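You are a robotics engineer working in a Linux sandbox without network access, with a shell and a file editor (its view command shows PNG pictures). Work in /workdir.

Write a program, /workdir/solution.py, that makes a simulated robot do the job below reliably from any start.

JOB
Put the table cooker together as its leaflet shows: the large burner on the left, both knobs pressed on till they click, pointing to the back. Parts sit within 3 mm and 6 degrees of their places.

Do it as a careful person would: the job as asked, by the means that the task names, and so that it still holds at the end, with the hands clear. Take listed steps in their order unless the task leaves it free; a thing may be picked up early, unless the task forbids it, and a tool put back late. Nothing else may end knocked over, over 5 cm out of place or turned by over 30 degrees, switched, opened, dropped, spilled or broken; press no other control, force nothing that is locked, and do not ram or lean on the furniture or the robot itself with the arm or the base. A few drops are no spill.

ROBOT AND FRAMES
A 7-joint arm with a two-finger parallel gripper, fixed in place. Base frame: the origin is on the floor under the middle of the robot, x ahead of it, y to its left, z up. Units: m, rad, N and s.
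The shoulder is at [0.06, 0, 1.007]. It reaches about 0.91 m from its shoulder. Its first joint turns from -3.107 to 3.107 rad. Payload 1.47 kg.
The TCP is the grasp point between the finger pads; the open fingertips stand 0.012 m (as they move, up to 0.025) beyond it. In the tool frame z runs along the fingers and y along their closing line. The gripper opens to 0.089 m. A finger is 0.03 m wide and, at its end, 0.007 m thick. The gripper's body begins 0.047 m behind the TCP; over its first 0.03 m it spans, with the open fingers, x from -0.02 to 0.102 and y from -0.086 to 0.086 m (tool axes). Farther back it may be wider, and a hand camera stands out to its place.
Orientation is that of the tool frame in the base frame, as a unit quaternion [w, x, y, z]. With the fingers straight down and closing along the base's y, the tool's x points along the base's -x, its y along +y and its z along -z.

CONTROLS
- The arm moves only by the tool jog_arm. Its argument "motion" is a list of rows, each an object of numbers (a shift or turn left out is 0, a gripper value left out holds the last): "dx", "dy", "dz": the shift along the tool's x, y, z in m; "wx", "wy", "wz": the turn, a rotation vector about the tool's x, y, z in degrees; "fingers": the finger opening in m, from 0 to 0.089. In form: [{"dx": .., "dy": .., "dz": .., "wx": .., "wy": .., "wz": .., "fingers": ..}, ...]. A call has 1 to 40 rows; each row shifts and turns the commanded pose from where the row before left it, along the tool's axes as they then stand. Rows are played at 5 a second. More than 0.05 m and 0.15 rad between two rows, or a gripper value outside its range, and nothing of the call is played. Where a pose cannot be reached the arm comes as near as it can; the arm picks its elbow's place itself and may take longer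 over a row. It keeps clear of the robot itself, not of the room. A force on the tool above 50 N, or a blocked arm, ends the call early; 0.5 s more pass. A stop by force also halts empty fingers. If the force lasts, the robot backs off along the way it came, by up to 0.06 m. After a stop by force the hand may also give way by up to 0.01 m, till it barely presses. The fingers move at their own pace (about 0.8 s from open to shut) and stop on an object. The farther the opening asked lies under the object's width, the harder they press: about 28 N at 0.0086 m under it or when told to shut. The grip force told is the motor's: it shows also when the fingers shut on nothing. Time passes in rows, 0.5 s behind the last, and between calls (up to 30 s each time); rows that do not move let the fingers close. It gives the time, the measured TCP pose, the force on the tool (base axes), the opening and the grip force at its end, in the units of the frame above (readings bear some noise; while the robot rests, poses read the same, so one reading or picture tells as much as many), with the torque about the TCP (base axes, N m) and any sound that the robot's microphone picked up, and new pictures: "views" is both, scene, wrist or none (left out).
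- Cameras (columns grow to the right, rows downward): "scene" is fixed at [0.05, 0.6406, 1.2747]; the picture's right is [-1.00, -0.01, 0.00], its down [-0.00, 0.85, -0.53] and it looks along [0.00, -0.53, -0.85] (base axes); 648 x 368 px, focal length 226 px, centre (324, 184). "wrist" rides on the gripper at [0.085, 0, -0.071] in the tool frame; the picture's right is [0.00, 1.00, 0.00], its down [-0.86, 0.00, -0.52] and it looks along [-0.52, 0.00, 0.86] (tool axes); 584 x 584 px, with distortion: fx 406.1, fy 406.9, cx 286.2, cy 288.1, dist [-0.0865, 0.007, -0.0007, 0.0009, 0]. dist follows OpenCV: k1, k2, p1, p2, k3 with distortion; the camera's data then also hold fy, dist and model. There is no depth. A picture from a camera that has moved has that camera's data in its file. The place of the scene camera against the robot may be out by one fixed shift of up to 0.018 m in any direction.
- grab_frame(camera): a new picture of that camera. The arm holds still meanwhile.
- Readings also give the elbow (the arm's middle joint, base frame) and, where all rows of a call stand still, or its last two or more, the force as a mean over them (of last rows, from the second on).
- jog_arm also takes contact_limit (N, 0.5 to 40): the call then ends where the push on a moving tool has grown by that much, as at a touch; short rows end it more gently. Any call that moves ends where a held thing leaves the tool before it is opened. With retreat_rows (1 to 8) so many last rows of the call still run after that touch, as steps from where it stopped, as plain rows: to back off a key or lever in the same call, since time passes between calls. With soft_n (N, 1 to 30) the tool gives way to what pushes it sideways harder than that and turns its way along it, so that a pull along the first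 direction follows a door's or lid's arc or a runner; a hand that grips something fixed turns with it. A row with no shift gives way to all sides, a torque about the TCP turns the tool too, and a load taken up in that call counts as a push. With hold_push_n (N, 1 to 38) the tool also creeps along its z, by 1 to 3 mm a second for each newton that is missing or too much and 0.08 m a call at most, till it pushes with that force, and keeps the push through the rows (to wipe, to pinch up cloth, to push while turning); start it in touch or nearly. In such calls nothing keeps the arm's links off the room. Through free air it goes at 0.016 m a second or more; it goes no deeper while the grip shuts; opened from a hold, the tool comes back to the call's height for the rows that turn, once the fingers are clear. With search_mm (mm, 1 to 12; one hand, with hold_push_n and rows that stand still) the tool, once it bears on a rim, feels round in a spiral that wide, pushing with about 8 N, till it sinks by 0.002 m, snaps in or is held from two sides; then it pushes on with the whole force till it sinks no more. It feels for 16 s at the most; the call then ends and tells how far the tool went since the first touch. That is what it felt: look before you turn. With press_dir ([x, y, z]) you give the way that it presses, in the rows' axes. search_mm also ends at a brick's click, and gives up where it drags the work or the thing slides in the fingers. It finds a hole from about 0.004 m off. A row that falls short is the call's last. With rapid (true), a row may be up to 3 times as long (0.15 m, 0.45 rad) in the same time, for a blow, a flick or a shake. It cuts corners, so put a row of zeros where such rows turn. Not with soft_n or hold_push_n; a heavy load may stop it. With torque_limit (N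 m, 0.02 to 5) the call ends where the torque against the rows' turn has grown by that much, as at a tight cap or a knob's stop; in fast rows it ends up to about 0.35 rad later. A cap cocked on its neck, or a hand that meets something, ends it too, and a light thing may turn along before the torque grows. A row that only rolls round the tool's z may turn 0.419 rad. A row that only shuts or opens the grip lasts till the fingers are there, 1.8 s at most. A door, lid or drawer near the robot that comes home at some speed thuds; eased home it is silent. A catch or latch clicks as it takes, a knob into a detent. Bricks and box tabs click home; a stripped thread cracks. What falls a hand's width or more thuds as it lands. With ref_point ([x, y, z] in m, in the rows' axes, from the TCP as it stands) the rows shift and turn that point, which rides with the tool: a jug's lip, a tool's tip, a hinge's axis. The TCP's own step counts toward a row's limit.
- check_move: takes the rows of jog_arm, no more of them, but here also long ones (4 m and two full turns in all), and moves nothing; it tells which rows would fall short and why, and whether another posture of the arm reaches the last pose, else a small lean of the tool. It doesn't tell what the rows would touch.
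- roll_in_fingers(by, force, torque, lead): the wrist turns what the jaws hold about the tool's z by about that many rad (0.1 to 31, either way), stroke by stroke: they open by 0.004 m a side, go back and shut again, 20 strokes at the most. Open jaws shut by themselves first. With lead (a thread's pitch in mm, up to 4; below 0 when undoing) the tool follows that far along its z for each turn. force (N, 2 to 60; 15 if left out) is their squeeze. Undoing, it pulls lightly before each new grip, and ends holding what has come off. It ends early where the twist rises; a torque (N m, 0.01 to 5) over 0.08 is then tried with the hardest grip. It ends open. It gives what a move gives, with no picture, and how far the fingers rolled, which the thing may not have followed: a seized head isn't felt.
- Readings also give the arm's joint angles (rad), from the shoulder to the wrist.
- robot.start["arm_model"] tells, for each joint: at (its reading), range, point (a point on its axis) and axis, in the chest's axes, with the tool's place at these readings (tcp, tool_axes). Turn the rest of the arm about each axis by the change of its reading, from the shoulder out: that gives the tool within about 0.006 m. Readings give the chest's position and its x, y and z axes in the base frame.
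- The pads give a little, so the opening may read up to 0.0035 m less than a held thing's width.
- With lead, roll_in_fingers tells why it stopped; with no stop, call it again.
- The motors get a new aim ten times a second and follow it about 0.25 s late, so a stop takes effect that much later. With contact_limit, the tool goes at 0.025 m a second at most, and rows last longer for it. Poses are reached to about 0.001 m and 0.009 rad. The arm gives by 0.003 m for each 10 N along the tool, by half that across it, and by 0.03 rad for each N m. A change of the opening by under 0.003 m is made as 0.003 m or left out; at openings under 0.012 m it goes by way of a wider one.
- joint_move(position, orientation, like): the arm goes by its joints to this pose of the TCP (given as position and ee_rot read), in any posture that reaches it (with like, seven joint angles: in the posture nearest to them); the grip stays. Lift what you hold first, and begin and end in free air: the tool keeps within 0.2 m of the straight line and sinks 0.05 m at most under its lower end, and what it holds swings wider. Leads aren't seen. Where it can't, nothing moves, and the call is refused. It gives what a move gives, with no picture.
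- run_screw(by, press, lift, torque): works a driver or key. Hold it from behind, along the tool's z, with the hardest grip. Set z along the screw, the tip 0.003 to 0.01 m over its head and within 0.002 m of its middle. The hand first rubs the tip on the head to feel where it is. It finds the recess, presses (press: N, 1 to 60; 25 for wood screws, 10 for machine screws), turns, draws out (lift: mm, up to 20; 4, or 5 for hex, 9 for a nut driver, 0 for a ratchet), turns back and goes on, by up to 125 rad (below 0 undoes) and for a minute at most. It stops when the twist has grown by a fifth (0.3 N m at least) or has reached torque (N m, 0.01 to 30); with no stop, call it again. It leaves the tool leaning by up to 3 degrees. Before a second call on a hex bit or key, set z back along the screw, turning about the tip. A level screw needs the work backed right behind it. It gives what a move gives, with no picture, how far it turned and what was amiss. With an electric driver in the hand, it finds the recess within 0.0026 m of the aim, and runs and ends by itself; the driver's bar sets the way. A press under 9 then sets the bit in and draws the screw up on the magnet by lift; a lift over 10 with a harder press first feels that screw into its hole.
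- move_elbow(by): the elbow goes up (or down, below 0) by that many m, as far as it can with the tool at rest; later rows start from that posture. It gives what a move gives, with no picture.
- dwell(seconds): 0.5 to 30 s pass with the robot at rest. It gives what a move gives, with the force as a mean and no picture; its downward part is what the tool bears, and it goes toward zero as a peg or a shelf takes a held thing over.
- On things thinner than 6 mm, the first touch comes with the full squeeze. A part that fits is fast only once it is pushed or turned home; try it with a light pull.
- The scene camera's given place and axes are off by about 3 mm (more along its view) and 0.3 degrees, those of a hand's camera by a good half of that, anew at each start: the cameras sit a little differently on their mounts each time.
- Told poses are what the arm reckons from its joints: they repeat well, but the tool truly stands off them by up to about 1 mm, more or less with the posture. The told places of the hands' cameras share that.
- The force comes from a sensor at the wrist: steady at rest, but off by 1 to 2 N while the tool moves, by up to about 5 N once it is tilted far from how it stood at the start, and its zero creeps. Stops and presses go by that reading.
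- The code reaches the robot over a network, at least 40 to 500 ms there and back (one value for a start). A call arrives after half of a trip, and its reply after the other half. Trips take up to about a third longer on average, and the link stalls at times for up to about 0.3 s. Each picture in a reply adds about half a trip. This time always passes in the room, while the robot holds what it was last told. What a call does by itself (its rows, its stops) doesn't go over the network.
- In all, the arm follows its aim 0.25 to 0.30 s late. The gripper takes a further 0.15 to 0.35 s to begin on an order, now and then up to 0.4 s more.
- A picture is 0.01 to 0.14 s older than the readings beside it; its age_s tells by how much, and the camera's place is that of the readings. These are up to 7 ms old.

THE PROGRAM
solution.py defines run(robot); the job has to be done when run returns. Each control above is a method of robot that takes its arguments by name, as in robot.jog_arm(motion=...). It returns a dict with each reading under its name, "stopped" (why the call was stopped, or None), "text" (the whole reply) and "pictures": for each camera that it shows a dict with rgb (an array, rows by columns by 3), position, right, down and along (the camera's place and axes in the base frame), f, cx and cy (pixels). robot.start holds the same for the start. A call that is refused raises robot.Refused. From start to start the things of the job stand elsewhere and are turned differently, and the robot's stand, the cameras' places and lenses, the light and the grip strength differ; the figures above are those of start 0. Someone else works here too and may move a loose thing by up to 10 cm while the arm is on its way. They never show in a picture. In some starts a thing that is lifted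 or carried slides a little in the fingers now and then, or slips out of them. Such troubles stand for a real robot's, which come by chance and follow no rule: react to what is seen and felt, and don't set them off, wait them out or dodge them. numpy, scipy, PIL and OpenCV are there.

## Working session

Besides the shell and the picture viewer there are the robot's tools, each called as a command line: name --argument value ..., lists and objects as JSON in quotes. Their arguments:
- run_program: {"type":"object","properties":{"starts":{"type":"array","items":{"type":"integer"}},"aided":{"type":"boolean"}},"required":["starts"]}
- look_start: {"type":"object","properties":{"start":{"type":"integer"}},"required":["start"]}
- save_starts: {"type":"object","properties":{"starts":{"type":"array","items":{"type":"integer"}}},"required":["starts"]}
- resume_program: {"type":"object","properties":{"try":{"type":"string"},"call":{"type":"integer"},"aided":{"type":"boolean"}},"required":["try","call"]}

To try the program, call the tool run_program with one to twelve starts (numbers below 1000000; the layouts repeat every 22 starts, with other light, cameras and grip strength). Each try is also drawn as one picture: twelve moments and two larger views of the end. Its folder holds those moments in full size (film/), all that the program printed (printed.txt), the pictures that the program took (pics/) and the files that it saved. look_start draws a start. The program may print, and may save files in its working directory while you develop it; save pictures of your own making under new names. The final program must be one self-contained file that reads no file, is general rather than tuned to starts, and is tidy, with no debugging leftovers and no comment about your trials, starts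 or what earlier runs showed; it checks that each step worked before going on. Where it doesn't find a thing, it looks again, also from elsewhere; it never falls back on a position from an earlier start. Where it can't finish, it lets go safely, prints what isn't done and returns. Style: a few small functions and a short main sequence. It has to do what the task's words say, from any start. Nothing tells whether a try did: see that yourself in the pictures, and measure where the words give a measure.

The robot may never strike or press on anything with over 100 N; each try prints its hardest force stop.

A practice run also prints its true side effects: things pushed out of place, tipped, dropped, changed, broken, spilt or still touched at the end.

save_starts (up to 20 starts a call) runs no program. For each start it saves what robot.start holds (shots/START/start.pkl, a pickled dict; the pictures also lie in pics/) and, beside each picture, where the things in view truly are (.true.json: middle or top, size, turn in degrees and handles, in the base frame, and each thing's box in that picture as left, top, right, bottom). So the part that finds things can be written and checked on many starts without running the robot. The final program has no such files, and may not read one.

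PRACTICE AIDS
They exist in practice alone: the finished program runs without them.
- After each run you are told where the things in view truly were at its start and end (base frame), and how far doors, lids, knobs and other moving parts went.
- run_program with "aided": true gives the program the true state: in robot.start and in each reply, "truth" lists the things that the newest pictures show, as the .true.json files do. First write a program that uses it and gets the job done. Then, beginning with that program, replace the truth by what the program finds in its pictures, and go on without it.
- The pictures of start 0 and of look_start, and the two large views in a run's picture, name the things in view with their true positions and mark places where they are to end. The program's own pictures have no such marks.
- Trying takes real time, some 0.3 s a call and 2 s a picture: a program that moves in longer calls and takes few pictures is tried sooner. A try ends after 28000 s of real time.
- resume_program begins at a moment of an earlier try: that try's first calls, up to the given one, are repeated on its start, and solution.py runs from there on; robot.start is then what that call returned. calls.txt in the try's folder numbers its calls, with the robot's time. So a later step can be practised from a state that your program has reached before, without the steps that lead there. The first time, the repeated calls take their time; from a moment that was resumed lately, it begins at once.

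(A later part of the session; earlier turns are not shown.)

```bash
cd /workdir; cat src/a_*.py src/b_*.py src/c_*.py
```

```text
"""Assemble the table cooker in the order of its leaflet.

Everything is found with the wrist camera: colour suggests where a part may be, and the
outline of the part's model is then fitted to the edges in the pictures.
Poses are 4x4 matrices in the base frame unless said otherwise.
"""
from dataclasses import dataclass
from functools import cached_property

import cv2
import numpy as np
from numpy.linalg import inv, norm
from scipy.spatial.transform import Rotation

MM = 0.001
DEG = np.pi / 180
X, Y, Z = np.eye(3)


# ---------------------------------------------------------------- geometry

def unit(v):
    return v / (norm(v, axis=-1, keepdims=True) + 1e-12)


def shift(offset):
    T = np.eye(4)
    T[:3, 3] = offset
    return T


def turn(vector):
    T = np.eye(4)
    T[:3, :3] = Rotation.from_rotvec(vector).as_matrix()
    return T


def twist(six):
    return shift(six[:3]) @ turn(six[3:])


def untwist(T):
    return np.r_[T[:3, 3], Rotation.from_matrix(T[:3, :3]).as_rotvec()]


def apply(T, points):
    return np.asarray(points) @ T[:3, :3].T + T[:3, 3]


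def tilt(T):
    return np.arccos(np.clip(T[2, 2], -1, 1))


def near(A, B, distance, angle):
    miss = untwist(inv(A) @ B)
    return norm(miss[:3]) < distance and norm(miss[3:]) < angle


class Solid:
    """A union of rings (r0, r1, z0, z1, fillet[, x, y]) and boxes (x0, x1, y0, y1, z0, z1, fillet), in mm.

    Its shade is -1 if it is darker than what lies round it and 1 if it is lighter; a mark is a solid on its top.
    """

    def __init__(self, rings=(), boxes=(), shade=0, mark=None, step=3 * MM):
        self.shade, self.mark = shade, mark
        self.rings = np.array([(*ring, 0, 0)[:7] for ring in rings], float).reshape(-1, 7) * MM
        self.boxes = np.array(boxes, float).reshape(-1, 7) * MM
        edges = np.vstack([self._ring_edges(ring, step) for ring in self.rings]
                          + [self._box_edges(box, step) for box in self.boxes])
        self.spine, self.tangent, self.outward, self.fillet = np.split(edges, [3, 6, 9], axis=1)
        self.skin = self.spine + self.fillet * self.outward
        self.centre = (self.skin.min(0) + self.skin.max(0)) / 2

    @staticmethod
    def _ring_edges(ring, step):
        r0, r1, z0, z1, fillet, x, y = ring
        corners = {}
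        for r, side in [(r0 + fillet, -1), (r1 - fillet, 1)][int(r0 == 0):]:
            for z, end in (z0 + fillet, -1), (z1 - fillet, 1):
                corners[round(r, 6), round(z, 6)] = side, end
        rows = [(x, y, z, *Z, *X, r1) for z in np.arange(z0 + fillet + step / 2, z1 - fillet - step / 2, step)]
        for (r, z), (side, end) in corners.items():
            for a in np.linspace(0, 2 * np.pi, int(np.clip(2 * np.pi * r / step, 20, 72)), endpoint=False):
                c, s = np.cos(a), np.sin(a)
                rows.append((x + r * c, y + r * s, z, -s, c, 0, *unit(np.array([side * c, side * s, end])), fillet))
        return rows

    @staticmethod
    def _box_edges(box, step):
        ends = np.round([box[0:6:2] + box[6], box[1:6:2] - box[6]], 6).T
        rows = []
        for k, axis in enumerate(np.eye(3)):
            along = np.linspace(*ends[k], int(np.ptp(ends[k]) / step) + 2)[1:-1]
            grid = np.meshgrid(*[along if j == k else np.unique(ends[j]) for j in range(3)])
            for p in np.stack(grid, -1).reshape(-1, 3):
                rows.append((*p, *axis, *unit(np.sign(p - ends.mean(1)) * (1 - axis)), box[6]))
        return np.reshape(rows, (-1, 10))

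    def distance(self, p):
        """Signed distance of points from the surface."""
        x, y, z = np.moveaxis(p, -1, 0)
        best = box_distance(self.boxes, p)
        for r0, r1, z0, z1, fillet, cx, cy in self.rings:
            r = np.hypot(x - cx, y - cy)
            a = (np.maximum(r - r1, r0 - r) if r0 else r - r1) + fillet
            b = np.maximum(z - z1, z0 - z) + fillet
            gap = np.hypot(np.maximum(a, 0), np.maximum(b, 0)) + np.minimum(np.maximum(a, b), 0)
            best = np.minimum(best, gap - fillet)
        return best

    def _clear(self, points, rays, *stages):
        """Which of the rays miss the solid at all the given distances (mm) from their points."""
        clear = np.ones(len(points), bool)
        for steps in stages:
            probes = points[clear, None] + rays[clear, None] * (np.array(steps) * MM)[:, None]
            clear[clear] = self.distance(probes).min(1) > 0
        return clear

    def outline(self, eye):
        """The silhouettes and creases seen from eye, as rows of point, tangent, worth and shade."""
        rays = unit(eye - self.spine)
        across = unit(np.cross(self.tangent, rays))
        ahead = [1, 4, 6, 9, 12, 15], range(18, 70, 4)
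        creases, rows, ones = self.fillet[:, 0] < 3 * MM, [], np.ones(len(rays))
        for side in (1, -1):
            free = self._clear(self.spine + side * (self.fillet + 0.3 * MM) * across, rays, [-2, 0, 2, -5], *ahead)
            rows.append(np.c_[self.spine + side * self.fillet * across, side * self.tangent, ones, self.shade * ones][free])
            creases &= ~free
        creases[creases] = self._clear((self.skin + 0.3 * MM * self.outward)[creases], rays[creases], [0, 2], *ahead)
        rows.append(np.c_[self.skin, self.tangent, 0.4 * ones, 0 * ones][creases])
        if self.mark and unit(eye - self.mark.centre)[2] > 0.3:
            rows.append(self.mark.outline(eye))
        return np.vstack(rows)


def box_distance(boxes, p):
    best = np.full(p.shape[:-1], np.inf)
    for box in boxes:
        a, b, c = (np.maximum(p[..., k] - box[2 * k + 1], box[2 * k] - p[..., k]) + box[6] for k in range(3))
        outside = np.sqrt(np.maximum(a, 0) ** 2 + np.maximum(b, 0) ** 2 + np.maximum(c, 0) ** 2)
        best = np.minimum(best, outside + np.minimum(np.maximum(a, np.maximum(b, c)), 0) - box[6])
    return best


def boxes_hide(boxes, eye, points):
    """Which points lie behind one of the boxes, seen from eye."""
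    rays = (points - eye + 1e-9).T
    a, b = (boxes[:, 0:6:2] - eye)[..., None] / rays, (boxes[:, 1:6:2] - eye)[..., None] / rays
    enter, leave = np.minimum(a, b).max(1), np.maximum(a, b).min(1)
    return ((enter < leave) & (enter < 1) & (enter > 0)).any(0)


# ---------------------------------------------------------------- the cooker, its parts and the gripper

# The cooker's frame lies on its top, midway between the burners; x is to the right, y to the back.
BURNERS = np.array([[-97, 0, 0], [97, 0, 0]]) * MM
SPINDLES = np.array([[-40, -99, 0], [40, -99, 0]]) * MM
SOCKETS = np.array([burner + np.array([x, y, 0]) * 48.08 * MM for burner in BURNERS for x in (-1, 1) for y in (-1, 1)])
SOCKET_SHAPES = Solid([(0, 9, 0, 6.4, 0.8, x, y) for x, y, _ in SOCKETS / MM], shade=-1)
FITTINGS = Solid([(0, 9, 0, 6.4, 0.8, x, y) for x, y, _ in SOCKETS / MM]
                 + [(13.5, 21, 0, 15, 0.5, x, y) for x, y, _ in BURNERS / MM]
                 + [(0, r, 0, top, 0.5, x, y) for x, y, _ in SPINDLES / MM for r, top in ((7, 7.5), (3, 16))])
FURNITURE = np.array([[-190, 190, -128, 86, -100, 0, 0],  # the cooker's case
                      [-450, 450, -239, 96, -100, -66, 0],  # the board
                      [-900, 900, -500, 500, -200, -78, 0],  # the table
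                      [-900, 900, 185, 500, -100, 200, 0]]) * MM  # where the leaflets stand
USUAL_TOP_HEIGHT = 0.82

SHOULDER = np.array([0.06, 0.0, 1.007])
CAMERA = np.array([0.085, 0.0, -0.071])
FULL_OPENING = 0.089
PLAY = 0.010  # how much wider than a part the fingers are opened


def fingertip(opening):
    """How far the fingertips stand beyond the TCP: the fingers swing on links of 55 mm."""
    return np.sqrt(0.055 ** 2 - (opening / 2 - 0.009) ** 2) - 0.030


def gripper_boxes(opening):
    """The fingers, their links, the palm and the camera, in the tool frame."""
    gap, tip = opening / 2 / MM, fingertip(opening) / MM
    boxes = [(-15, 15, *sorted((side * gap, side * (gap + 8))), tip - 42, tip, 0) for side in (-1, 1)]
    boxes += [(-17, 17, *sorted((side * gap, side * (gap + 26))), -50, tip - 40, 0) for side in (-1, 1)]
    boxes += [(-23, 23, -gap - 45, gap + 45, -80, -45, 0), (-44, 44, -68, 68, -200, -75, 0),
              (20, 105, -28, 28, -110, -45, 0)]
    return np.array(boxes) * MM


def hold(point, width, pitch=0, slide=0, depth=0, cant=0, spin=0, cost=0.0):
    """A way to hold a part (mm, degrees): the tool's pose in the part's frame, the width held and a cost.

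    The point lies between the pads, that deep from their tips and slid that far from their middle.
    """
    axes = turn(Z * spin * DEG) @ turn(X * cant * DEG) @ turn(-Y * pitch * DEG) @ turn(X * np.pi)
    tool = shift(np.array(point) * MM) @ axes @ shift([slide * MM, 0, depth * MM - fingertip(width * MM)])
    return tool, width * MM, cost + (pitch / 30) ** 2


def upright_holds(width, bottom, slide=8, spins=(0,)):
    """Holds from above in which the fingers' lowest corners stay just over the height bottom."""
    return [hold((0, 0, bottom + 1.3), width, pitch, slide * np.sign(pitch),
                 -(15 - slide) * np.tan(abs(pitch) * DEG), spin=spin)
            for pitch in (0, 7, 14, 21, 28, -7, -14, -21) for spin in spins]


@dataclass(eq=False)
class Part:
    name: str
    solid: Solid
    colour: str
    face: tuple  # inner radius, outer radius and height (mm) of the round face that shows from above
    holds: list
    seats: list  # where its origin belongs, in the cooker's frame
    entry: float  # how far above its seat it begins to engage
    symmetry: int = 0  # in how many turns about its axis it looks the same; 0 if it is round
    rests: tuple = ()  # the tilts at which it can lie on its side


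def burner_base(size, radius, burner):
    solid = Solid([(0, 12.2, 0, 15, 1.5), (0, radius, 13.3, 23.9, 0.5), (0, 11.1, 22, 40.8, 1.2)],
                  mark=Solid([(0, 7.9, 40.8, 41.2, 0.2)], shade=-1))
    sideways = [hold((0, 0, 19), 2 * radius, pitch, depth=8, cost=2 - (pitch / 30) ** 2 + abs(pitch) / 90)
                for pitch in range(-170, 181, 10)]
    rests = np.arctan2(13, radius - 12.5), np.arctan2(15.5, 11 - radius)
    return Part(f"{size} burner base", solid, "steel", (9, radius, 24), upright_holds(22, 25.5, 4) + sideways,
                [burner + 1.7 * MM * Z], 13.5 * MM, rests=rests)


def flame_ring(size, radius, burner):
    return Part(f"{size} flame ring", Solid([(12.3, radius, 0, 9.8, 0.3)]), "brass", (12, radius, 10),
                upright_holds(2 * radius, 0.3), [burner + 26 * MM * Z], 17 * MM)


def burner_cap(size, radius, burner):
    return Part(f"{size} burner cap", Solid([(0, radius, 0, 7.5, 0.8)], shade=-1), "black", (0, radius, 8),
                upright_holds(2 * radius, 0), [burner + 36 * MM * Z], 7 * MM)


DISH = Part("drip dish", Solid([(21.8, 44, 0, 2.7, 0.3), (47, 50.6, 11.2, 13.2, 0.8)]), "steel", (22, 50, 10),
            [hold((0, -side * 45.4, 6.3), 6, cant=side * 18) for side in (-1, 1)], list(BURNERS), 15 * MM)
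SUPPORT = Part("pan support",
               Solid([(64.6, 70.2, 21.8, 27.4, 2.8)]
                     + [(0, 3.5, 0, 57, 0.5, 68 * x, 68 * y) for x, y in ((1, 0), (0, 1), (-1, 0), (0, -1))],
                     [(*ends, -2.5, 2.5, 46.6, 57.8, 0.5) for ends in ((33, 69), (-69, -33))]
                     + [(-2.5, 2.5, *ends, 46.6, 57.8, 0.5) for ends in ((33, 69), (-69, -33))], shade=-1),
               "black", (65, 70, 25),
               [hold((side * (48 - abs(pitch) / 5), 0, 52), 5, pitch, depth=9)
                for pitch in range(-24, 73, 8) for side in (-1, 1)]
               + [hold((-61, 0, 52), 7, pitch, depth=9, cost=6) for pitch in (48, 56, 64, 72)],
               list(BURNERS), 7 * MM, symmetry=4)
BEZEL = Part("knob bezel", Solid([(7.9, 20.9, 0, 7.4, 0.4)]), "steel", (8, 21, 8), upright_holds(41.6, 0),
             list(SPINDLES), 16 * MM)
KNOB = Part("gas knob",
            Solid([(0, 16.9, 0, 8.8, 0.5)], [(-5.6, 5.6, -15.7, 15.7, 4, 26.2, 2.3)], shade=-1,
                  mark=Solid(boxes=[(-1.4, 1.4, 1.8, 14.8, 26.2, 26.6, 0.2)], shade=1, step=MM)),
            "black", (0, 17, 9), upright_holds(12, 9, 0, spins=(90, -90)), list(SPINDLES + 8 * MM * Z), 9 * MM,
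            symmetry=1)
LEAFLET_ORDER = [DISH, burner_base("large", 28.6, BURNERS[0]), burner_base("small", 21.6, BURNERS[1]),
                 flame_ring("large", 28.7, BURNERS[0]), flame_ring("small", 21.8, BURNERS[1]),
                 burner_cap("large", 29, BURNERS[0]), burner_cap("small", 22, BURNERS[1]), SUPPORT, BEZEL, KNOB]


# ---------------------------------------------------------------- the arm

def azimuth(point):
    return np.arctan2(point[1], point[0] - SHOULDER[0])


def tool_axes(point, lean=0.0, roll=0.0):
    """The fingers down, leaning away from the robot; without roll the camera is on the far side."""
    return turn(Z * azimuth(point)) @ turn(-Y * lean) @ turn(X * np.pi) @ turn(Z * roll)


def posture(T):
    """A tool pose as (azimuth, radius, height, lean about x, lean about y, roll)."""
    local = inv(tool_axes(T[:3, 3])) @ T
    swing = unit(np.cross(Z, local[:3, 2])) * tilt(local)
    roll = untwist(turn(-swing) @ local)[5]
    return np.array([azimuth(T[:3, 3]), norm((T[:3, 3] - SHOULDER)[:2]), T[2, 3], *swing[:2], roll])


def from_posture(six):
    angle, radius, height, swing_x, swing_y, roll = six
    point = np.array([SHOULDER[0] + radius * np.cos(angle), radius * np.sin(angle), height])
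    return shift(point) @ tool_axes(point) @ turn([swing_x, swing_y, 0]) @ turn(Z * roll)


def spare_reach(T):
    """How much farther the wrist could stretch from the shoulder with the tool at T."""
    wrist = T[:3, 3] - 0.247 * T[:3, 2] - SHOULDER
    along = wrist @ T[:3, 2]
    return 0.648 - np.hypot(norm(wrist - along * T[:3, 2]) - 0.076, along)


def viewpoint(target, distance, roll=0.0, lean=20 * DEG, angle=24 * DEG):
    """A tool pose within reach from which the camera sees the target at that angle from the fingers' line."""
    sight = CAMERA + distance * np.array([-np.sin(angle), 0, np.cos(angle)])
    for lean in np.arange(lean, 70 * DEG, 3 * DEG):
        T = shift(target) @ tool_axes(target, lean, roll) @ shift(-sight)
        if spare_reach(T) > 0.03:
            break
    return T


class Arm:
    """The robot's controls in terms of poses."""

    def __init__(self, robot):
        self.robot = robot
        self.reading = robot.start
        self.mount = np.eye(4)  # the camera's true pose in the frame that it is told to have
        self.clicked = False

    @property
    def pose(self):
        w, x, y, z = self.reading["ee_rot"]
        return shift(self.reading["position"]) @ turn(Rotation.from_quat([x, y, z, w]).as_rotvec())

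    @property
    def opening(self):
        return self.reading["finger_gap"]

    def jog(self, rows, **options):
        """Play the rows; False if they were stopped."""
        for first in range(0, len(rows), 40):
            self.reading = self.robot.jog_arm(motion=rows[first:first + 40], **options)
            self.clicked |= any(sound in self.reading["text"].partition("heard:")[2] for sound in ("snap", "click"))
            if self.reading["stopped"]:
                return False
        return True

    def follow(self, poses, fingers=None, **options):
        rows = []
        for before, after in zip([self.pose, *poses], poses):
            step = untwist(inv(before) @ after) / [1, 1, 1, DEG, DEG, DEG]
            rows.append(dict(zip(("dx", "dy", "dz", "wx", "wy", "wz"), map(float, step))))
        if fingers is not None:
            rows[0]["fingers"] = float(fingers)
        return self.jog(rows + [{}], **options)

    def line(self, goal, step=0.02, **options):
        """Move straight to the goal."""
        start = self.pose
        way = untwist(inv(start) @ goal)
        count = int(max(norm(way[:3]) / step, norm(way[3:]) / 0.1)) + 1
        return self.follow([start @ twist(way * k / count) for k in range(1, count + 1)], **options)

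    def approach(self, goal, way, stages):
        """Come gently to the goal from one way, by stages (mm): each works off what the joints left of the last."""
        for stage in stages:
            step = 1.5 * MM if stage == stages[-1] else 5 * MM
            if not self.line(shift(way * stage * MM) @ goal, step, contact_limit=4):
                return

    def press(self, force, **options):
        """Push straight down with that force."""
        self.jog([{}] * 5, hold_push_n=force, press_dir=(-self.pose[2, :3]).tolist(), **options)

    def give_way(self):
        """Take the sideways load off the tool."""
        self.line(shift(np.array(self.reading["wrist_force"]) * [1, 1, 0] * 0.15 * MM) @ self.pose)

    def grip(self, opening):
        self.jog([{"fingers": float(np.clip(opening, 0, FULL_OPENING))}])

    def sweep(self, goals, step=0.035, **options):
        """Move through the goals on arcs round the robot, never rolling the wrist through its stop."""
        poses, start = [], posture(self.pose)
        for goal in goals:
            way = posture(goal) - start
            length = norm(way[:3] * [max(start[1], start[1] + way[1]), 1, 1])
            count = int(max(length / step, (abs(way[0]) + norm(way[3:5]) + abs(way[5])) / 0.13)) + 1
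            poses += [from_posture(start + way * k / count) for k in range(1, count + 1)]
            start = start + way
        return self.follow(poses, **options)

    def unfold(self, goal):
        """Go to the goal with the elbow up and the wrist in the middle of its range."""
        x, y, z, w = Rotation.from_matrix(goal[:3, :3]).as_quat()
        try:
            self.reading = self.robot.joint_move(position=goal[:3, 3].tolist(), orientation=[w, x, y, z],
                                                 like=[float(azimuth(goal[:3, 3])), 0, 0, 1.8, 0, 1.4, 0])
        except self.robot.Refused:
            self.sweep([goal])

    def picture(self):
        self.jog([{}], views="wrist")
        return View(self.reading["pictures"]["wrist"], self.mount, self.pose, self.opening)
```

```bash
cd /workdir; cat src/d_*.py src/e_*.py
```

```text
# ---------------------------------------------------------------- pictures and model fitting

class View:
    """One picture of the wrist camera."""

    def __init__(self, picture, mount, tool, opening):
        axes = Rotation.from_matrix(np.column_stack([picture[k] for k in ("right", "down", "along")]))
        self.told = shift(picture["position"]) @ turn(axes.as_rotvec())
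        self.pose = self.told @ mount
        self.tool = tool
        self.lens = np.array([[picture["f"], 0, picture["cx"]], [0, picture["fy"], picture["cy"]], [0, 0, 1]])
        self.dist = np.array(picture["dist"], float)
        self.rgb = cv2.GaussianBlur(np.asarray(picture["rgb"], np.float32), (0, 0), 0.8)
        self.screens = [(tool, gripper_boxes(opening)[:6])]  # (pose, boxes) of what may hide things

    @property
    def eye(self):
        return self.pose[:3, 3]

    @cached_property
    def edge_maps(self):
        """For eight directions, how clear an edge of that direction passes near each pixel."""
        dx, dy = (cv2.Sobel(self.rgb, -1, *order, scale=1 / 8) for order in ((1, 0), (0, 1)))
        slopes = np.array([norm(dy * np.cos(a) - dx * np.sin(a), axis=-1) for a in np.arange(8) * np.pi / 8])
        squares = np.maximum(slopes - np.roll(slopes, 4, axis=0), 0) ** 2
        return np.array([cv2.GaussianBlur(cv2.dilate(s / (s + 36), np.ones((3, 3))), (0, 0), 2) for s in squares])

    def project(self, points):
        q = (points - self.eye) @ self.pose[:3, :3]
        x, y = np.moveaxis(np.clip(q[..., :2] / np.maximum(q[..., 2:], 1e-4), -1.3, 1.3), -1, 0)
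        k1, k2, p1, p2, k3 = self.dist
        r = x * x + y * y
        f = 1 + r * (k1 + r * (k2 + r * k3))
        u, v = x * f + 2 * p1 * x * y + p2 * (r + 2 * x * x), y * f + p1 * (r + 2 * y * y) + 2 * p2 * x * y
        return np.stack([u, v], -1) * self.lens.diagonal()[:2] + self.lens[:2, 2]

    def on_level(self, pixels, height):
        """Where the pixels' rays meet a level plane."""
        xy = cv2.undistortPoints(np.reshape(pixels, (-1, 1, 2)).astype(float), self.lens, self.dist)[:, 0]
        rays = np.c_[xy, np.ones(len(xy))] @ self.pose[:3, :3].T
        return self.eye + rays * (height - self.eye[2]) / rays[:, 2:]

    def sample(self, pixels):
        u, v = np.moveaxis(np.atleast_2d(pixels.T).T.astype(np.float32), -1, 0)
        return cv2.remap(self.rgb, u, v, cv2.INTER_LINEAR, borderMode=cv2.BORDER_REPLICATE)

    def shows(self, points):
        pixels = self.project(points)
        seen = ((pixels > 4) & (pixels < np.array(self.rgb.shape[1::-1]) - 5)).all(-1)
        seen = np.array(seen)
        for frame, boxes in self.screens:
            local = inv(frame)
            seen[seen] = ~boxes_hide(boxes, apply(local, self.eye), apply(local, points[seen]))
        return seen


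def find_edges(view, points, tangents, shades, reach):
    """Search across each outline point for an edge.

    Gives the way to the edge in pixels, how that changes as the point moves, and the edge's clearness (0 to 1).
    """
    pixels = view.project(points)
    along = unit(view.project(points + MM * tangents) - pixels)
    across = along[:, ::-1] * [1, -1]
    normals = unit(np.cross(tangents, points - view.eye))
    gain = ((view.project(points + MM * normals) - pixels) * across).sum(1, keepdims=True) / MM
    steps = np.arange(-np.ceil(reach) - 2, np.ceil(reach) + 2.1, 0.5)
    lines = pixels[:, None] + steps[:, None] * across[:, None]
    colour = sum(view.sample(lines + k * along[:, None]) for k in (-1.2, 0, 1.2)) / 3
    change = (colour[:, 4:] - colour[:, :-4]) / 2
    slope = norm(change, axis=-1) * (change.sum(-1) * gain * shades[:, None] >= 0)
    before, here, after, steps = slope[:, :-2], slope[:, 1:-1], slope[:, 2:], steps[3:-3]
    merit = (here >= after) * (here > before) * here * np.exp(-0.5 * (steps / reach) ** 2)
    best = np.arange(len(points)), merit.argmax(1)
    a, b, c = before[best], here[best], after[best]
    way = steps[best[1]] + 0.25 * np.clip((a - c) / np.minimum(a - 2 * b + c, -1e-6), -1, 1)
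    return way, gain * normals, (merit[best] > 0) * b * b / (b * b + 36)


def match_outline(view, solid, T, reach):
    """Match the solid's outline at T with the picture: points, gradients, ways, weights and the share that fits."""
    outline = solid.outline(apply(inv(T), view.eye))
    outline = outline[view.shows(apply(T, outline[:, :3]))]
    if len(outline) < 12:
        return np.zeros((0, 3)), np.zeros((0, 3)), np.zeros(0), np.zeros(0), 0.0
    points, tangents, worth = apply(T, outline[:, :3]), outline[:, 3:6] @ T[:3, :3].T, outline[:, 6]
    way, gradient, clearness = find_edges(view, points, tangents, outline[:, 7], reach)
    weight = worth ** (reach / 2) * clearness / (1 + (2 * way / reach) ** 2) * min(1.0, 80 / worth.sum())
    return points, gradient, way, weight, np.average(clearness * np.exp(-0.5 * way ** 2), weights=worth)


def best_shift(solid, T, views, shifts):
    """The pose, moved by one of the shifts, at which the outline follows the most edges, and its rough score."""
    scores = np.zeros(len(shifts))
    for view in views:
        outline = solid.outline(apply(inv(T), view.eye))
        outline = outline[view.shows(apply(T, outline[:, :3]))]
        outline = outline[::len(outline) // 60 + 1]
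        points = apply(T, outline[:, :3])
        along = view.project(points + MM * outline[:, 3:6] @ T[:3, :3].T) - view.project(points)
        direction = np.rint(np.arctan2(along[:, 1], along[:, 0]) * 8 / np.pi).astype(int) % 8
        pixels = np.rint(view.project(points + shifts[:, None])).clip(0, np.array(view.rgb.shape[1::-1]) - 1)
        u, v = np.moveaxis(pixels.astype(int), -1, 0)
        scores += view.edge_maps[direction, v, u] @ outline[:, 6] / max(outline[:, 6].sum(), 15)
    return shift(shifts[scores.argmax()]) @ T, scores.max()


def jacobian(frame, points, gradient):
    """How the pixels move with a twist of the points in the given frame."""
    gradient = gradient @ frame[:3, :3]
    return np.c_[gradient, np.cross(apply(inv(frame), points), gradient)]


def fit(solid, guess, views, spread, reaches=(10, 7, 5, 3, 3, 2, 2), pivot=None):
    """The pose near the guess at which the outline fits best, and how well (0 to 1).

    The spread tells how sure the guess is, in mm and degrees along the axes of the pivot (the solid's middle).
    """
    prior = np.diag((np.array(spread) * [MM, MM, MM, DEG, DEG, DEG]) ** -2.0)
    middle = shift(solid.centre) if pivot is None else pivot
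    T = guess
    for reach in reaches:
        matrix, vector = prior.copy(), -prior @ untwist(inv(guess @ middle) @ T @ middle)
        shares = []
        for view in views:
            points, gradient, way, weight, share = match_outline(view, solid, T, reach)
            J = jacobian(T @ middle, points, gradient)
            matrix += J.T @ (J * weight[:, None])
            vector += J.T @ (weight * way)
            shares.append(share)
        T = T @ middle @ twist(np.linalg.solve(matrix, vector)) @ inv(middle)
    return T, float(np.mean(shares))


# ---------------------------------------------------------------- finding the cooker

def dark_spots(view):
    """Pixels of small, round, dark things on a bright ground."""
    grey = view.rgb.mean(2)
    ground = cv2.morphologyEx(grey, cv2.MORPH_CLOSE, np.ones((35, 35), np.uint8))
    contours, _ = cv2.findContours((grey < 0.55 * ground).astype(np.uint8), cv2.RETR_LIST, cv2.CHAIN_APPROX_NONE)
    circles = [(cv2.minEnclosingCircle(c), cv2.contourArea(cv2.convexHull(c))) for c in contours]
    return np.array([centre for (centre, r), area in circles if 5 < r < 16 and area > 0.55 * np.pi * r * r])


def spot_cooker(view):
    """The cooker's rough pose from the pattern of its eight rubber sockets, or None."""
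    spots = dark_spots(view)
    if len(spots) < len(SOCKETS):
        return None
    spots = view.on_level(spots, USUAL_TOP_HEIGHT) @ [1, 1j, 0]
    pattern = SOCKETS @ [1, 1j, 0]
    best, least = None, 3 * MM
    for first in spots:
        for last in spots:
            factor = (last - first) / (pattern[-1] - pattern[0])
            middle = (first + last) / 2
            facing_robot = (1j * factor * np.conj(middle)).real > 0
            if 0.8 < abs(factor) < 1.25 and facing_robot:
                miss = np.abs((middle + factor * pattern)[:, None] - spots).min(1).mean()
                if miss < least:
                    best, least = (middle, factor), miss
    if best is None:
        return None
    middle, factor = best
    centre = view.eye + (np.array([middle.real, middle.imag, USUAL_TOP_HEIGHT]) - view.eye) / abs(factor)
    return shift(centre - 3 * MM * Z) @ turn(Z * np.angle(factor))


def calibrate(cooker, views, height_spread):
    """Fit the cooker's pose and the camera's mount to the sockets in all views."""
    prior = np.diag((np.array([20, 20, height_spread, 0.02, 0.02, 10, 2, 2, 3, 0.3, 0.3, 0.3])
                     * np.tile([MM, MM, MM, DEG, DEG, DEG], 2)) ** -2.0)
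    mount = np.eye(4)
    for reach in (12, 12, 10, 8, 6, 4, 3, 2, 2):
        matrix, vector, shares = prior.copy(), -prior @ np.r_[np.zeros(6), untwist(mount)], []
        for view in views:
            view.pose = view.told @ mount
            points, gradient, way, weight, share = match_outline(view, SOCKET_SHAPES, cooker, reach)
            J = np.c_[jacobian(cooker, points, gradient), -jacobian(view.pose, points, gradient)]
            matrix += J.T @ (J * weight[:, None])
            vector += J.T @ (weight * way)
            shares.append(share)
        step = np.linalg.solve(matrix, vector)
        cooker, mount = cooker @ twist(step[:6]), mount @ twist(step[6:])
    return cooker, mount, min(shares)


# ---------------------------------------------------------------- finding the parts

FLAT, LOOSE = (6, 6, 0.1, 0.05, 0.05, 20), (6, 6, 6, 15, 15, 20)


@dataclass(eq=False)
class Thing:
    part: Part
    pose: np.ndarray
    score: float = 1.0

    @property
    def centre(self):
        return apply(self.pose, self.part.solid.centre)

    @property
    def points(self):
        return apply(self.pose, self.part.solid.skin)


def ground(x, y):
    """The height of the case, the board or the table, in the cooker's frame."""
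    return np.select([(x > box[0]) & (x < box[1]) & (y > box[2]) & (y < box[3]) for box in FURNITURE[:2]],
                     FURNITURE[:2, 5], FURNITURE[2, 5])


def colours(rgb, wood):
    """Which samples may be brass, black or steel, judged against the board's wood."""
    r, g, b = np.moveaxis(np.log(rgb / wood + 0.02), -1, 0)
    brass = b - g < -0.2
    steel = (b - g > 0.1) & (g - r - 0.6 * (b - g) < 0.115) & (g > -0.95)
    return {"brass": brass, "black": (g < -0.6) & ~brass, "steel": steel, "bright": g > 0.12}


def likely_places(view, parts, cooker, wood):
    """Where the picture shows a round patch of a part's size and colour, as things lying flat."""
    x, y = np.meshgrid(np.arange(-600, 600, 2) * MM, np.arange(-330, 190, 2) * MM)
    grid = apply(cooker, np.dstack([x, y, ground(x, y) + 12 * MM]))
    seen = view.shows(grid)
    masks = colours(view.sample(view.project(grid)), wood)
    masks["steel"] &= ~(masks["bright"] & (ground(x, y) == 0))
    other = np.uint8(masks["brass"] | masks["black"] | masks["steel"] | ~seen)
    beyond = cv2.morphologyEx(np.pad(other, 55, constant_values=1), cv2.MORPH_OPEN, np.ones((55, 55)))[55:-55, 55:-55]
    seen &= (beyond == 0) | (ground(x, y) > FURNITURE[2, 5])
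    radii = 2 * np.hypot(*np.mgrid[-45:46, -45:46])
    height = view.eye[2] - grid[..., 2].min()
    for part in parts:
        inner, outer = np.array(part.face[:2]) * height / (height - (part.face[2] - 12) * MM)
        face = (radii >= inner) & (radii <= outer)
        around = (radii > outer + 3) & (radii < outer + 8)
        match = cv2.filter2D(np.float32(masks[part.colour] & seen), -1, face / face.sum() - around / around.sum(),
                             borderType=cv2.BORDER_CONSTANT)
        match = cv2.GaussianBlur(match, (0, 0), 0.7)
        for i, j in np.argwhere((match > 0.2) & (match == cv2.dilate(match, np.ones((21, 21))))):
            point = view.on_level(view.project(grid[i, j]), grid[i, j, 2] + (part.face[2] - 12) * MM)[0]
            yield Thing(part, shift(point - part.face[2] * MM * Z), match[i, j])


def distinct(things, apart=15 * MM):
    """The things, best first, without those that lie at the place of a better one."""
    kept = []
    for thing in sorted(things, key=lambda thing: -thing.score):
        if all(norm((thing.centre - other.centre)[:2]) > apart for other in kept):
            kept.append(thing)
    return kept


def flat_poses(lead):
    part = lead.part
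    spins = np.arange(0, 360, 36) / part.symmetry if part.symmetry else [0]
    return [lead.pose @ turn(Z * spin * DEG) for spin in spins]


def on_ground(part, pose, cooker):
    """The pose moved up or down until the part touches the ground."""
    x, y, z = apply(inv(cooker) @ pose, part.solid.skin).T
    return shift(Z * (ground(x, y) - z).max()) @ pose


def leaning_poses(lead, views, cooker):
    """The few ways to lean or lie near the lead that the pictures' edges support best."""
    part, middle = lead.part, shift(lead.part.solid.centre)
    leans = [(0, 0)] + [(lean * DEG, way) for lean in (7, 15, 27) for way in range(0, 360, 45)]
    leans += [(rest, way) for rest in part.rests for way in range(0, 360, 24)]
    sight = sum(view.eye - lead.centre for view in views)
    across = np.arange(-21, 22, 3) * MM
    shifts = np.array([(x, y, 0) + sight * up / sight[2] for x in across for y in across for up in (-4 * MM, 0, 4 * MM)])
    guesses = [on_ground(part, shift(lead.centre) @ turn(lean * np.array([np.cos(way * DEG), np.sin(way * DEG), 0]))
                         @ shift(-lead.pose[:3, 3]) @ pose @ inv(middle), cooker)
               for pose in flat_poses(lead) for lean, way in leans]
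    rough = sorted((best_shift(part.solid, guess, views, shifts) for guess in guesses), key=lambda r: -r[1])
    return [pose for pose, _ in rough[:8]]


def best_fit(part, guesses, spread, views, cooker, wood):
    """Fit the part from the best of the guesses; score it by its edges, its colour and how it meets the ground."""
    if len(guesses) > 3:
        rough = sorted((fit(part.solid, guess, views, spread, (12, 8, 4)) for guess in guesses), key=lambda r: -r[1])
        guesses = [pose for pose, _ in rough[:3]]
    things = []
    for guess in guesses:
        pose, share = fit(part.solid, guess, views, spread)
        inside = apply(pose, part.solid.skin - 2.5 * MM * part.solid.outward)
        hits = [colours(view.sample(view.project(inside)), wood)[part.colour][:, 0] & view.shows(inside)
                for view in views]
        gap = box_distance(FURNITURE, apply(inv(cooker) @ pose, part.solid.skin)).min()
        resting = np.interp(gap / MM, [-9, -4, 3, 8], [0.3, 1, 1, 0.85])
        if abs(gap) < 4 * MM:
            sight = unit(sum(view.eye - pose[:3, 3] for view in views))
            pose = shift(-gap * sight / sight[2]) @ pose
        things.append(Thing(part, pose, share * min(1.0, 0.55 + np.mean(hits, axis=1).max()) * resting))
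    return max(things, key=lambda thing: thing.score)


def recognise(lead, views, cooker, wood):
    """The best of all the ways in which the part may lie near the lead."""
    flat = best_fit(lead.part, flat_poses(lead), FLAT, views, cooker, wood)
    leaning = best_fit(lead.part, [flat.pose] + leaning_poses(lead, views, cooker), LOOSE, views, cooker, wood)
    return leaning if leaning.score > flat.score + 0.12 else flat


def leads_in(views, parts, cooker, wood):
    """Places worth a close look, the likeliest first."""
    fixed = apply(cooker, np.vstack([BURNERS, SPINDLES]))
    places = [place for view in views for place in likely_places(view, parts, cooker, wood)
              if norm((fixed - place.centre)[:, :2], axis=1).min() > 20 * MM]
    places = [place for part in parts for place in distinct(p for p in places if p.part is part)[:8]]
    fits = [best_fit(place.part, flat_poses(place), FLAT, [view for view in views if view.shows(place.centre)] or views,
                     cooker, wood) for place in places]
    sure = distinct(thing for thing in fits if thing.score > 0.6)
    return sure + [place for place in places if all(norm(place.centre - thing.centre) > 25 * MM for thing in sure)]


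def wood_colour(views, cooker):
    x, y = np.meshgrid(np.r_[-440:-250:10, 250:440:10] * MM, np.arange(-220, 80, 10) * MM)
    board = apply(cooker, np.dstack([x, y, ground(x, y)]))
    return np.median(np.vstack([view.sample(view.project(board))[view.shows(board)] for view in views]), axis=0)


def clutter_in(views, point, cooker, wood, but):
    """Points over the board near a place at which all the views show something else than wood or table."""
    centre = apply(inv(cooker), point)
    x, y, height = np.meshgrid(centre[0] + np.arange(-130, 131, 4) * MM, centre[1] + np.arange(-130, 131, 4) * MM,
                               np.arange(6, 55, 12) * MM)
    points = apply(cooker, np.stack([x, y, ground(x, y) + height], -1)[(ground(x, y) < 0) & (y > -0.26)])
    points = points[views[0].shows(points)]
    for view in views:
        masks = colours(view.sample(view.project(points)), wood)
        points = points[(masks["brass"] | masks["black"] | masks["steel"])[:, 0] | ~view.shows(points)]
        hull = cv2.convexHull(np.float32(view.project(but.points)))
        points = points[[cv2.pointPolygonTest(hull, pixel, True) < -6 for pixel in view.project(points).tolist()]]
    return points
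```

```bash
cd /workdir; cat src/f_*.py src/g_*.py
```

```text
# ---------------------------------------------------------------- choosing how to hold a part

BACK_OFF = shift(-0.035 * Z)
EDGES = Solid(boxes=FURNITURE[:2] / MM, step=4 * MM).skin


@dataclass
class Move:
    """How a part gets from one pose to another, with the tool at hold in the part's frame."""
    part: Part
    start: np.ndarray
    goal: np.ndarray
    hold: np.ndarray
    width: float


def in_hand(move, view):
    """The pose of the held part, which may have slid or swung between the pads, and how well it fits."""
    solid, pads = move.part.solid, move.hold @ shift(fingertip(move.width) * Z)
    firm = fit(solid, view.tool @ inv(move.hold), [view], (1, 0.2, 0.1, 0.3, 0.3, 0.5), (4, 3, 2, 2), pads)
    slides = np.array([(x, 0, z) for x in range(-10, 11) for z in range(-6, 15, 2)]) * MM @ view.tool[:3, :3].T
    swung = [view.tool @ shift(fingertip(move.width) * Z) @ turn(Y * swing * DEG) @ inv(pads)
             for swing in range(-36, 37, 3)]
    rough = sorted((best_shift(solid, guess, [view], slides) for guess in swung), key=lambda r: -r[1])
    slid = max((fit(solid, guess, [view], (4, 0.2, 4, 2, 8, 1), pivot=pads) for guess, _ in rough[:5]),
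               key=lambda r: r[1])
    return slid if slid[1] > firm[1] + 0.1 else firm


def corners(boxes):
    return np.array([(x, y, z) for box in boxes for x in box[0:2] for y in box[2:4] for z in box[4:6]])


def spun(pose, part):
    """The poses that look the same as this one."""
    count = part.symmetry or 24
    return [pose @ turn(Z * 2 * np.pi * k / count) for k in range(count)]


def raised(tool, points, height):
    """The tool, lifted until the points that ride with it are at that height or above."""
    return shift(Z * max(0.0, height - apply(tool, points)[:, 2].min())) @ tool


def strain(tool, lift):
    """How awkward a pose is for the arm, there and lifted; infinite if out of its range."""
    least, most = sorted([spare_reach(tool), spare_reach(shift(Z * lift) @ tool)])
    _, _, _, *swing, roll = posture(tool)
    if least < 0.008 or most > 0.45 or abs(roll) > 150 * DEG or norm(swing) > 70 * DEG:
        return np.inf
    return (max(0.0, 0.045 - least, most - 0.38) / 0.03) ** 2 + (roll / 1.9) ** 2 + (norm(swing) / 0.8) ** 2


def crowding(tool, width, cooker, known, clutter):
    """How near the gripper comes to its surroundings; infinite if it would touch what is known to be there."""
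    boxes = np.vstack([gripper_boxes(width)[:2], gripper_boxes(width + PLAY)])
    room = min(box_distance(FURNITURE, apply(inv(cooker) @ at, corners(boxes))).min() for at in (tool, tool @ BACK_OFF))
    if room < 0.9 * MM or box_distance(boxes, apply(inv(tool), known)).min(initial=1) < 0.9 * MM:
        return np.inf
    return 0.05 * np.clip(1 - box_distance(boxes, apply(inv(tool), clutter)) / (5 * MM), 0, 1).sum()


def easiest(poses, hold, width, cooker, known, clutter, height):
    """Of the part's poses, each with a cost, the one that suits this hold best: (cost, pose)."""
    known = known[norm(known - poses[0][1][:3, 3], axis=1) < 0.22]
    options = [(cost + strain(pose @ hold, max(height - pose[2, 3], 0)), pose) for cost, pose in poses]
    best = np.inf, None
    for cost, pose in sorted(options, key=lambda option: option[0]):
        if cost >= best[0]:
            break
        cost += crowding(pose @ hold, width, cooker, known, clutter)
        if cost < best[0]:
            best = cost, pose
    return best


def plan(thing, goals, cooker, known, clutter, height, luck):
    """The easiest move of a thing to one of the goals, or None; luck varies the choice after a failure."""
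    starts = [(luck(), pose) for pose in spun(thing.pose, thing.part)]
    best, least = None, np.inf
    for hold, width, cost in sorted(thing.part.holds, key=lambda entry: entry[2]):
        if cost >= least:
            break
        taking, start = easiest(starts, hold, width, cooker, known, clutter, height)
        if cost + taking < least:
            leaving, goal = easiest(goals, hold, width, cooker, known, clutter, height)
            total = cost + taking + leaving + luck()
            if total < least:
                best, least = Move(thing.part, start, goal, hold, width), total
    return best


def resting_poses(part, spot):
    """The ways to set a part down at a spot, each with a cost: best upright, else leaning toward the robot."""
    poses = []
    for rank, lean in enumerate((0.0, *part.rests)):
        for way in np.arange(-180, 180, 15) * DEG:
            for spin in (0, np.pi) if lean else (0,):
                pose = turn(Z * (azimuth(spot) - np.pi / 2 + way)) @ turn(X * lean) @ turn(Z * (np.pi / 2 + spin) * (lean > 0))
                points = apply(pose, part.solid.skin)
                pose = shift(spot - np.r_[points[:, :2].mean(0), points[:, 2].min()]) @ pose
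                awkward = abs(way) if lean or part.symmetry == 1 else 0.0
                poses.append((10 * rank + 2 * awkward, pose))
    return poses


# ---------------------------------------------------------------- the job

HOVER = 0.012


class GiveUp(Exception):
    pass


class Job:
    """The arm and what is known about the work place."""

    def __init__(self, robot):
        self.arm = Arm(robot)
        self.cooker = self.wood = None
        self.leads, self.seated = [], []
        self.random = np.random.default_rng(0)

    @property
    def known(self):
        """Points on the edges of everything whose place is known."""
        return np.vstack([apply(self.cooker, EDGES), apply(self.cooker, FITTINGS.skin)]
                         + [thing.points for thing in self.seated])

    @property
    def free_height(self):
        return self.known[:, 2].max() + 0.014

    def route(self, goal, load=np.zeros((0, 3))):
        """Up, across above everything, and down to the goal."""
        points = np.vstack([corners(gripper_boxes(self.arm.opening)), load])
        return [raised(self.arm.pose, points, self.free_height), raised(goal, points, self.free_height), goal]

    def picture(self):
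        view = self.arm.picture()
        view.screens.append((self.cooker, FURNITURE[:1]))
        return view

    def look(self, point, distance, roll=0.0, lean=22 * DEG, angle=22 * DEG):
        goal = viewpoint(point, distance, roll, lean, angle)
        goal = raised(goal, corners(gripper_boxes(0.03)), self.free_height + 0.01)
        if abs(self.arm.reading["joint angles"][2]) > 0.8:
            high = raised(goal, np.zeros((1, 3)), self.free_height + 0.09)
            self.arm.sweep(self.route(high))
            self.arm.unfold(high)
        self.arm.sweep(self.route(goal))
        if self.arm.opening < 0.08:
            self.arm.grip(FULL_OPENING)
        return self.picture()

    def find_cooker(self):
        """Look round for the cooker, feel its height, and measure it and the camera's mount from several sides."""
        places = [(radius, angle * DEG) for radius in (0.62, 0.48) for angle in (25, 0, 50, -25, 75, -50, -75)]
        for k, (radius, angle) in enumerate(places):
            target = np.array([SHOULDER[0] + radius * np.cos(angle), radius * np.sin(angle), USUAL_TOP_HEIGHT])
            self.arm.sweep([viewpoint(target, 0.42)]) if k else self.arm.unfold(viewpoint(target, 0.42))
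            cooker = spot_cooker(self.arm.picture())
            if cooker is None:
                continue
            views = []
            for point, distance, roll in ((0 * X, 0.28, 100), (0 * X, 0.30, 0), (0 * X, 0.28, -100),
                                          (BURNERS[0], 0.19, 0), (BURNERS[1], 0.19, 0)):
                self.arm.sweep([viewpoint(apply(cooker, point), distance, roll * DEG, 10 * DEG, 28 * DEG)])
                views.append(self.arm.picture())
            self.cooker, self.arm.mount, share = calibrate(cooker, views, 20)
            if share > 0.5:
                self.cooker[2, 3] = self.feel_top()
                self.cooker, self.arm.mount, _ = calibrate(self.cooker, views, 0.01)
                return
        raise GiveUp("the cooker was not found")

    def feel_top(self):
        point = apply(self.cooker, [0, -0.03, 0])
        tool = shift(point) @ tool_axes(point, 8 * DEG) @ shift(-fingertip(0.02) * Z)
        self.arm.sweep(self.route(shift(0.012 * Z) @ tool), fingers=0.02)
        if self.arm.line(shift(-0.006 * Z) @ tool, step=MM, contact_limit=3):
            raise GiveUp("the cooker's top is not where it was seen")
        return apply(self.arm.pose, corners(gripper_boxes(self.arm.opening)[:2]))[:, 2].min()

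    def survey(self, offset=(0.0, 0.0)):
        """Look along the board and note where the loose parts seem to be."""
        views = []
        for x in (0.40, 0.14, -0.14, -0.40):
            point = apply(self.cooker, [x + offset[0], offset[1] - 0.11, FURNITURE[1, 5]])
            facing = azimuth(point) - untwist(self.cooker)[5] - np.pi / 2
            views.append(self.look(point, 0.43, facing, 22 * DEG, 20 * DEG))
        if self.wood is None:
            self.wood = wood_colour(views, self.cooker)
        parts = [part for part in LEAFLET_ORDER if sum(t.part is part for t in self.seated) < len(part.seats)]
        self.leads = leads_in(views, parts, self.cooker, self.wood)

    def is_loose(self, thing):
        return all(norm(thing.centre - other.centre) > 0.02 for other in self.seated if other.part is thing.part)

    def examine(self, lead):
        """Look closely from two sides: the thing at or near the lead and the clutter round it, or None."""
        for _ in range(3):
            distance = 0.20 + lead.part.face[1] * MM
            views = [self.look(lead.centre, distance, roll * DEG, 20 * DEG, 28 * DEG) for roll in (-35, 35)]
            others = distinct(likely_places(views[0], [lead.part], self.cooker, self.wood))
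            things = (recognise(place, views, self.cooker, self.wood) for place in [lead] + others[:3])
            thing = next((thing for thing in things if thing.score > 0.48 and self.is_loose(thing)), None)
            if thing is None:
                return None
            if norm(thing.centre - lead.centre) < 0.005 or norm(thing.centre - lead.centre) < 0.03 and thing.score > 0.62:
                break
            lead = thing
        return thing, clutter_in(views, thing.centre, self.cooker, self.wood, but=thing)

    def locate(self, part, seat):
        """Follow the leads, and look over the board again from elsewhere when they run out."""
        for offset in ((0.0, 0.07), (0.08, -0.04), (-0.08, 0.12), None):
            leads = [lead for lead in self.leads if lead.part is part and self.is_loose(lead)][:4]
            count = len(part.seats) - sum(thing.part is part for thing in self.seated)
            leads[:count] = sorted(leads[:count], key=lambda lead: (lead.score < 1) * norm(lead.centre - seat[:3, 3]))
            for lead in leads:
                self.leads.remove(lead)
                found = self.examine(lead)
                if found:
                    self.leads = [lead for lead in self.leads if norm(lead.centre - found[0].centre) > 0.025]
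                    return found
            if offset:
                self.survey(offset)
        raise GiveUp(f"no loose {part.name} was found")

    def free_spot(self, thing):
        """A bare place on the board beside the cooker, and the clutter round it."""
        side = np.sign(apply(inv(self.cooker), thing.centre)[0])
        x, y = np.meshgrid(side * np.arange(0.28, 0.40, 0.01), np.arange(-0.18, -0.03, 0.01))
        spots = apply(self.cooker, np.dstack([x, y, ground(x, y)]).reshape(-1, 3))
        view = self.look(spots.mean(0), 0.33)
        clutter = clutter_in([view], spots.mean(0), self.cooker, self.wood, but=thing)
        room = np.array([norm((clutter - spot)[:, :2], axis=1).min(initial=0.08) for spot in spots])
        return spots[np.argmax(room - 0.1 * norm(spots - SHOULDER, axis=1))], clutter

    def suspect(self, part, pose):
        """Note that the part may lie under this pose."""
        x, y, _ = apply(inv(self.cooker) @ pose, part.solid.centre)
        self.leads.insert(0, Thing(part, self.cooker @ shift([x, y, ground(x, y)])))

    def holds(self, move):
        return max(1.2 * MM, move.width - 6 * MM) < self.arm.opening < move.width + 4 * MM

    def let_go(self, move):
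        self.arm.grip(move.width + PLAY)
        self.arm.line(self.arm.pose @ BACK_OFF)

    def pick(self, move):
        """Take the part; False if it is no longer there or the fingers didn't get it."""
        arm = self.arm
        arm.sweep(self.route(move.start @ move.hold @ BACK_OFF), fingers=min(move.width + PLAY, FULL_OPENING))
        pose, share = fit(move.part.solid, move.start, [self.picture()], (1, 1, 0.1, 0.2, 0.2, 1), (4, 3, 2, 2))
        if share < 0.25 or norm(pose[:3, 3] - move.start[:3, 3]) > 3 * MM:
            return False
        grasp = pose @ move.hold
        arm.approach(grasp, -grasp[:3, 2], (16, 7, 0))
        miss = apply(inv(grasp), arm.pose[:3, 3])
        if norm(miss) < 2.5 * MM:
            arm.grip(0)
            if self.holds(move):
                move.hold = move.hold @ shift(miss * [1, 0, 1])
                return True
        self.let_go(move)
        return False

    def carry(self, move, goal):
        """Take the held part to a pose; False if it slipped out or the arm fell short."""
        for stop in self.route(goal @ move.hold, apply(inv(move.hold), move.part.solid.skin)):
            self.arm.sweep([stop])
            if not (self.holds(move) and near(self.arm.pose, stop, 10 * MM, 5 * DEG)):
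                return False
        return True

    def line_up(self, move, goal, above):
        """Hover over the goal and see how the part sits in the fingers; the tool's pose at the goal, or None."""
        for _ in range(4):
            self.arm.line(shift(Z * above) @ goal @ move.hold)
            view = self.picture()
            if not self.holds(move):
                return None
            expected = view.tool @ inv(move.hold)
            pose, share = in_hand(move, view)
            if share < 0.25:
                return None
            move.hold = inv(pose) @ view.tool
            if near(pose, expected, 1.5 * MM, 3 * DEG):
                break
        cooker, _ = fit(SOCKET_SHAPES, self.cooker, [view], (0.3, 0.3, 0.05, 0.01, 0.01, 0.05), (3, 2, 2))
        return cooker @ inv(self.cooker) @ goal @ move.hold

    def click_on(self):
        """Press ever harder until the knob clicks."""
        arm = self.arm
        for force in (10, 17, 24, 31, 38):
            if not arm.clicked:
                arm.press(force)
                arm.give_way()
        if not arm.clicked:
            arm.line(shift(-2 * MM * Z) @ arm.pose)
        arm.press(2)
        arm.give_way()
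        return arm.clicked

    def insert(self, move):
        """Lower the held part into its seat, feeling for it where it meets a rim; False if it won't go home."""
        arm, entry = self.arm, move.part.entry
        for _ in range(3):
            home = self.line_up(move, move.goal, entry + HOVER)
            if home is None:
                return False
            arm.clicked = False
            arm.approach(home, Z, (entry / MM + 6, entry / MM + 2, -2))
            if arm.pose[2, 3] > home[2, 3] + 3.5 * MM and self.holds(move):
                arm.press(8, search_mm=4)
            if arm.pose[2, 3] < home[2, 3] + 3.5 * MM and (move.part is not KNOB or self.click_on()):
                return True
        return False

    def set_down(self, move, goal):
        """Put the held part down at a pose on the board or, if the arm can't get there, where it is."""
        if self.carry(move, shift(Z * HOVER) @ goal):
            self.line_up(move, goal, HOVER)
        self.suspect(move.part, self.arm.pose @ inv(move.hold))
        if self.holds(move):
            self.arm.approach(self.arm.pose, Z, (-200,))
            self.let_go(move)

    def sits(self, part, seat):
        """Whether a picture, from here or else from farther off, shows the part in its seat."""
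        for picture in self.picture, lambda: self.look(seat[:3, 3], 0.22, 30 * DEG):
            pose, share = fit(part.solid, seat, [picture()], (2, 2, 0.5, 3, 3, 5), (5, 3, 2, 2))
            if share > 0.35 and near(pose, seat, 2.5 * MM, 5 * DEG):
                return True
        return False

    def choose(self, thing, clutter, seat, daring):
        """A move to the seat or, where no hold suits both places, to a better spot on the board."""
        def luck():
            return self.random.uniform(0, daring)

        goals = [(0.0, pose) for pose in spun(seat, thing.part)]
        move = plan(thing, goals, self.cooker, self.known, clutter, self.free_height, luck)
        if move is None:
            spot, more = self.free_spot(thing)
            goals, clutter = resting_poses(thing.part, spot), np.vstack([clutter, more])
            move = plan(thing, goals, self.cooker, self.known, clutter, self.free_height, luck)
        if move is None:
            raise GiveUp(f"the {thing.part.name} lies where it can't be taken")
        return move

    def install(self, part, place):
        seat = self.cooker @ shift(place) @ turn(Z * np.pi / 4 * (part is SUPPORT))
        for attempt in range(12):
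            move = self.choose(*self.locate(part, seat), seat, min(attempt, 3))
            self.suspect(part, move.start)
            if not self.pick(move):
                continue
            if norm(move.goal[:3, 3] - seat[:3, 3]) > MM:
                self.set_down(move, move.goal)
            elif self.carry(move, shift(Z * (part.entry + HOVER)) @ move.goal) and self.insert(move):
                self.let_go(move)
                if self.sits(part, move.goal):
                    self.leads.pop(0)
                    self.seated.append(Thing(part, move.goal))
                    return
                self.leads.insert(0, Thing(part, move.goal))
            elif self.holds(move):
                self.set_down(move, move.start)
            else:
                self.suspect(part, self.arm.pose @ inv(move.hold))
        raise GiveUp(f"the {part.name} would not go into its seat")


def run(robot):
    job = Job(robot)
    try:
        job.find_cooker()
        job.survey()
        for part in LEAFLET_ORDER:
            for place in part.seats:
                job.install(part, place)
    except GiveUp as reason:
        print(f"Not done: {reason}.")
    job.look(job.cooker[:3, 3], 0.35)
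```

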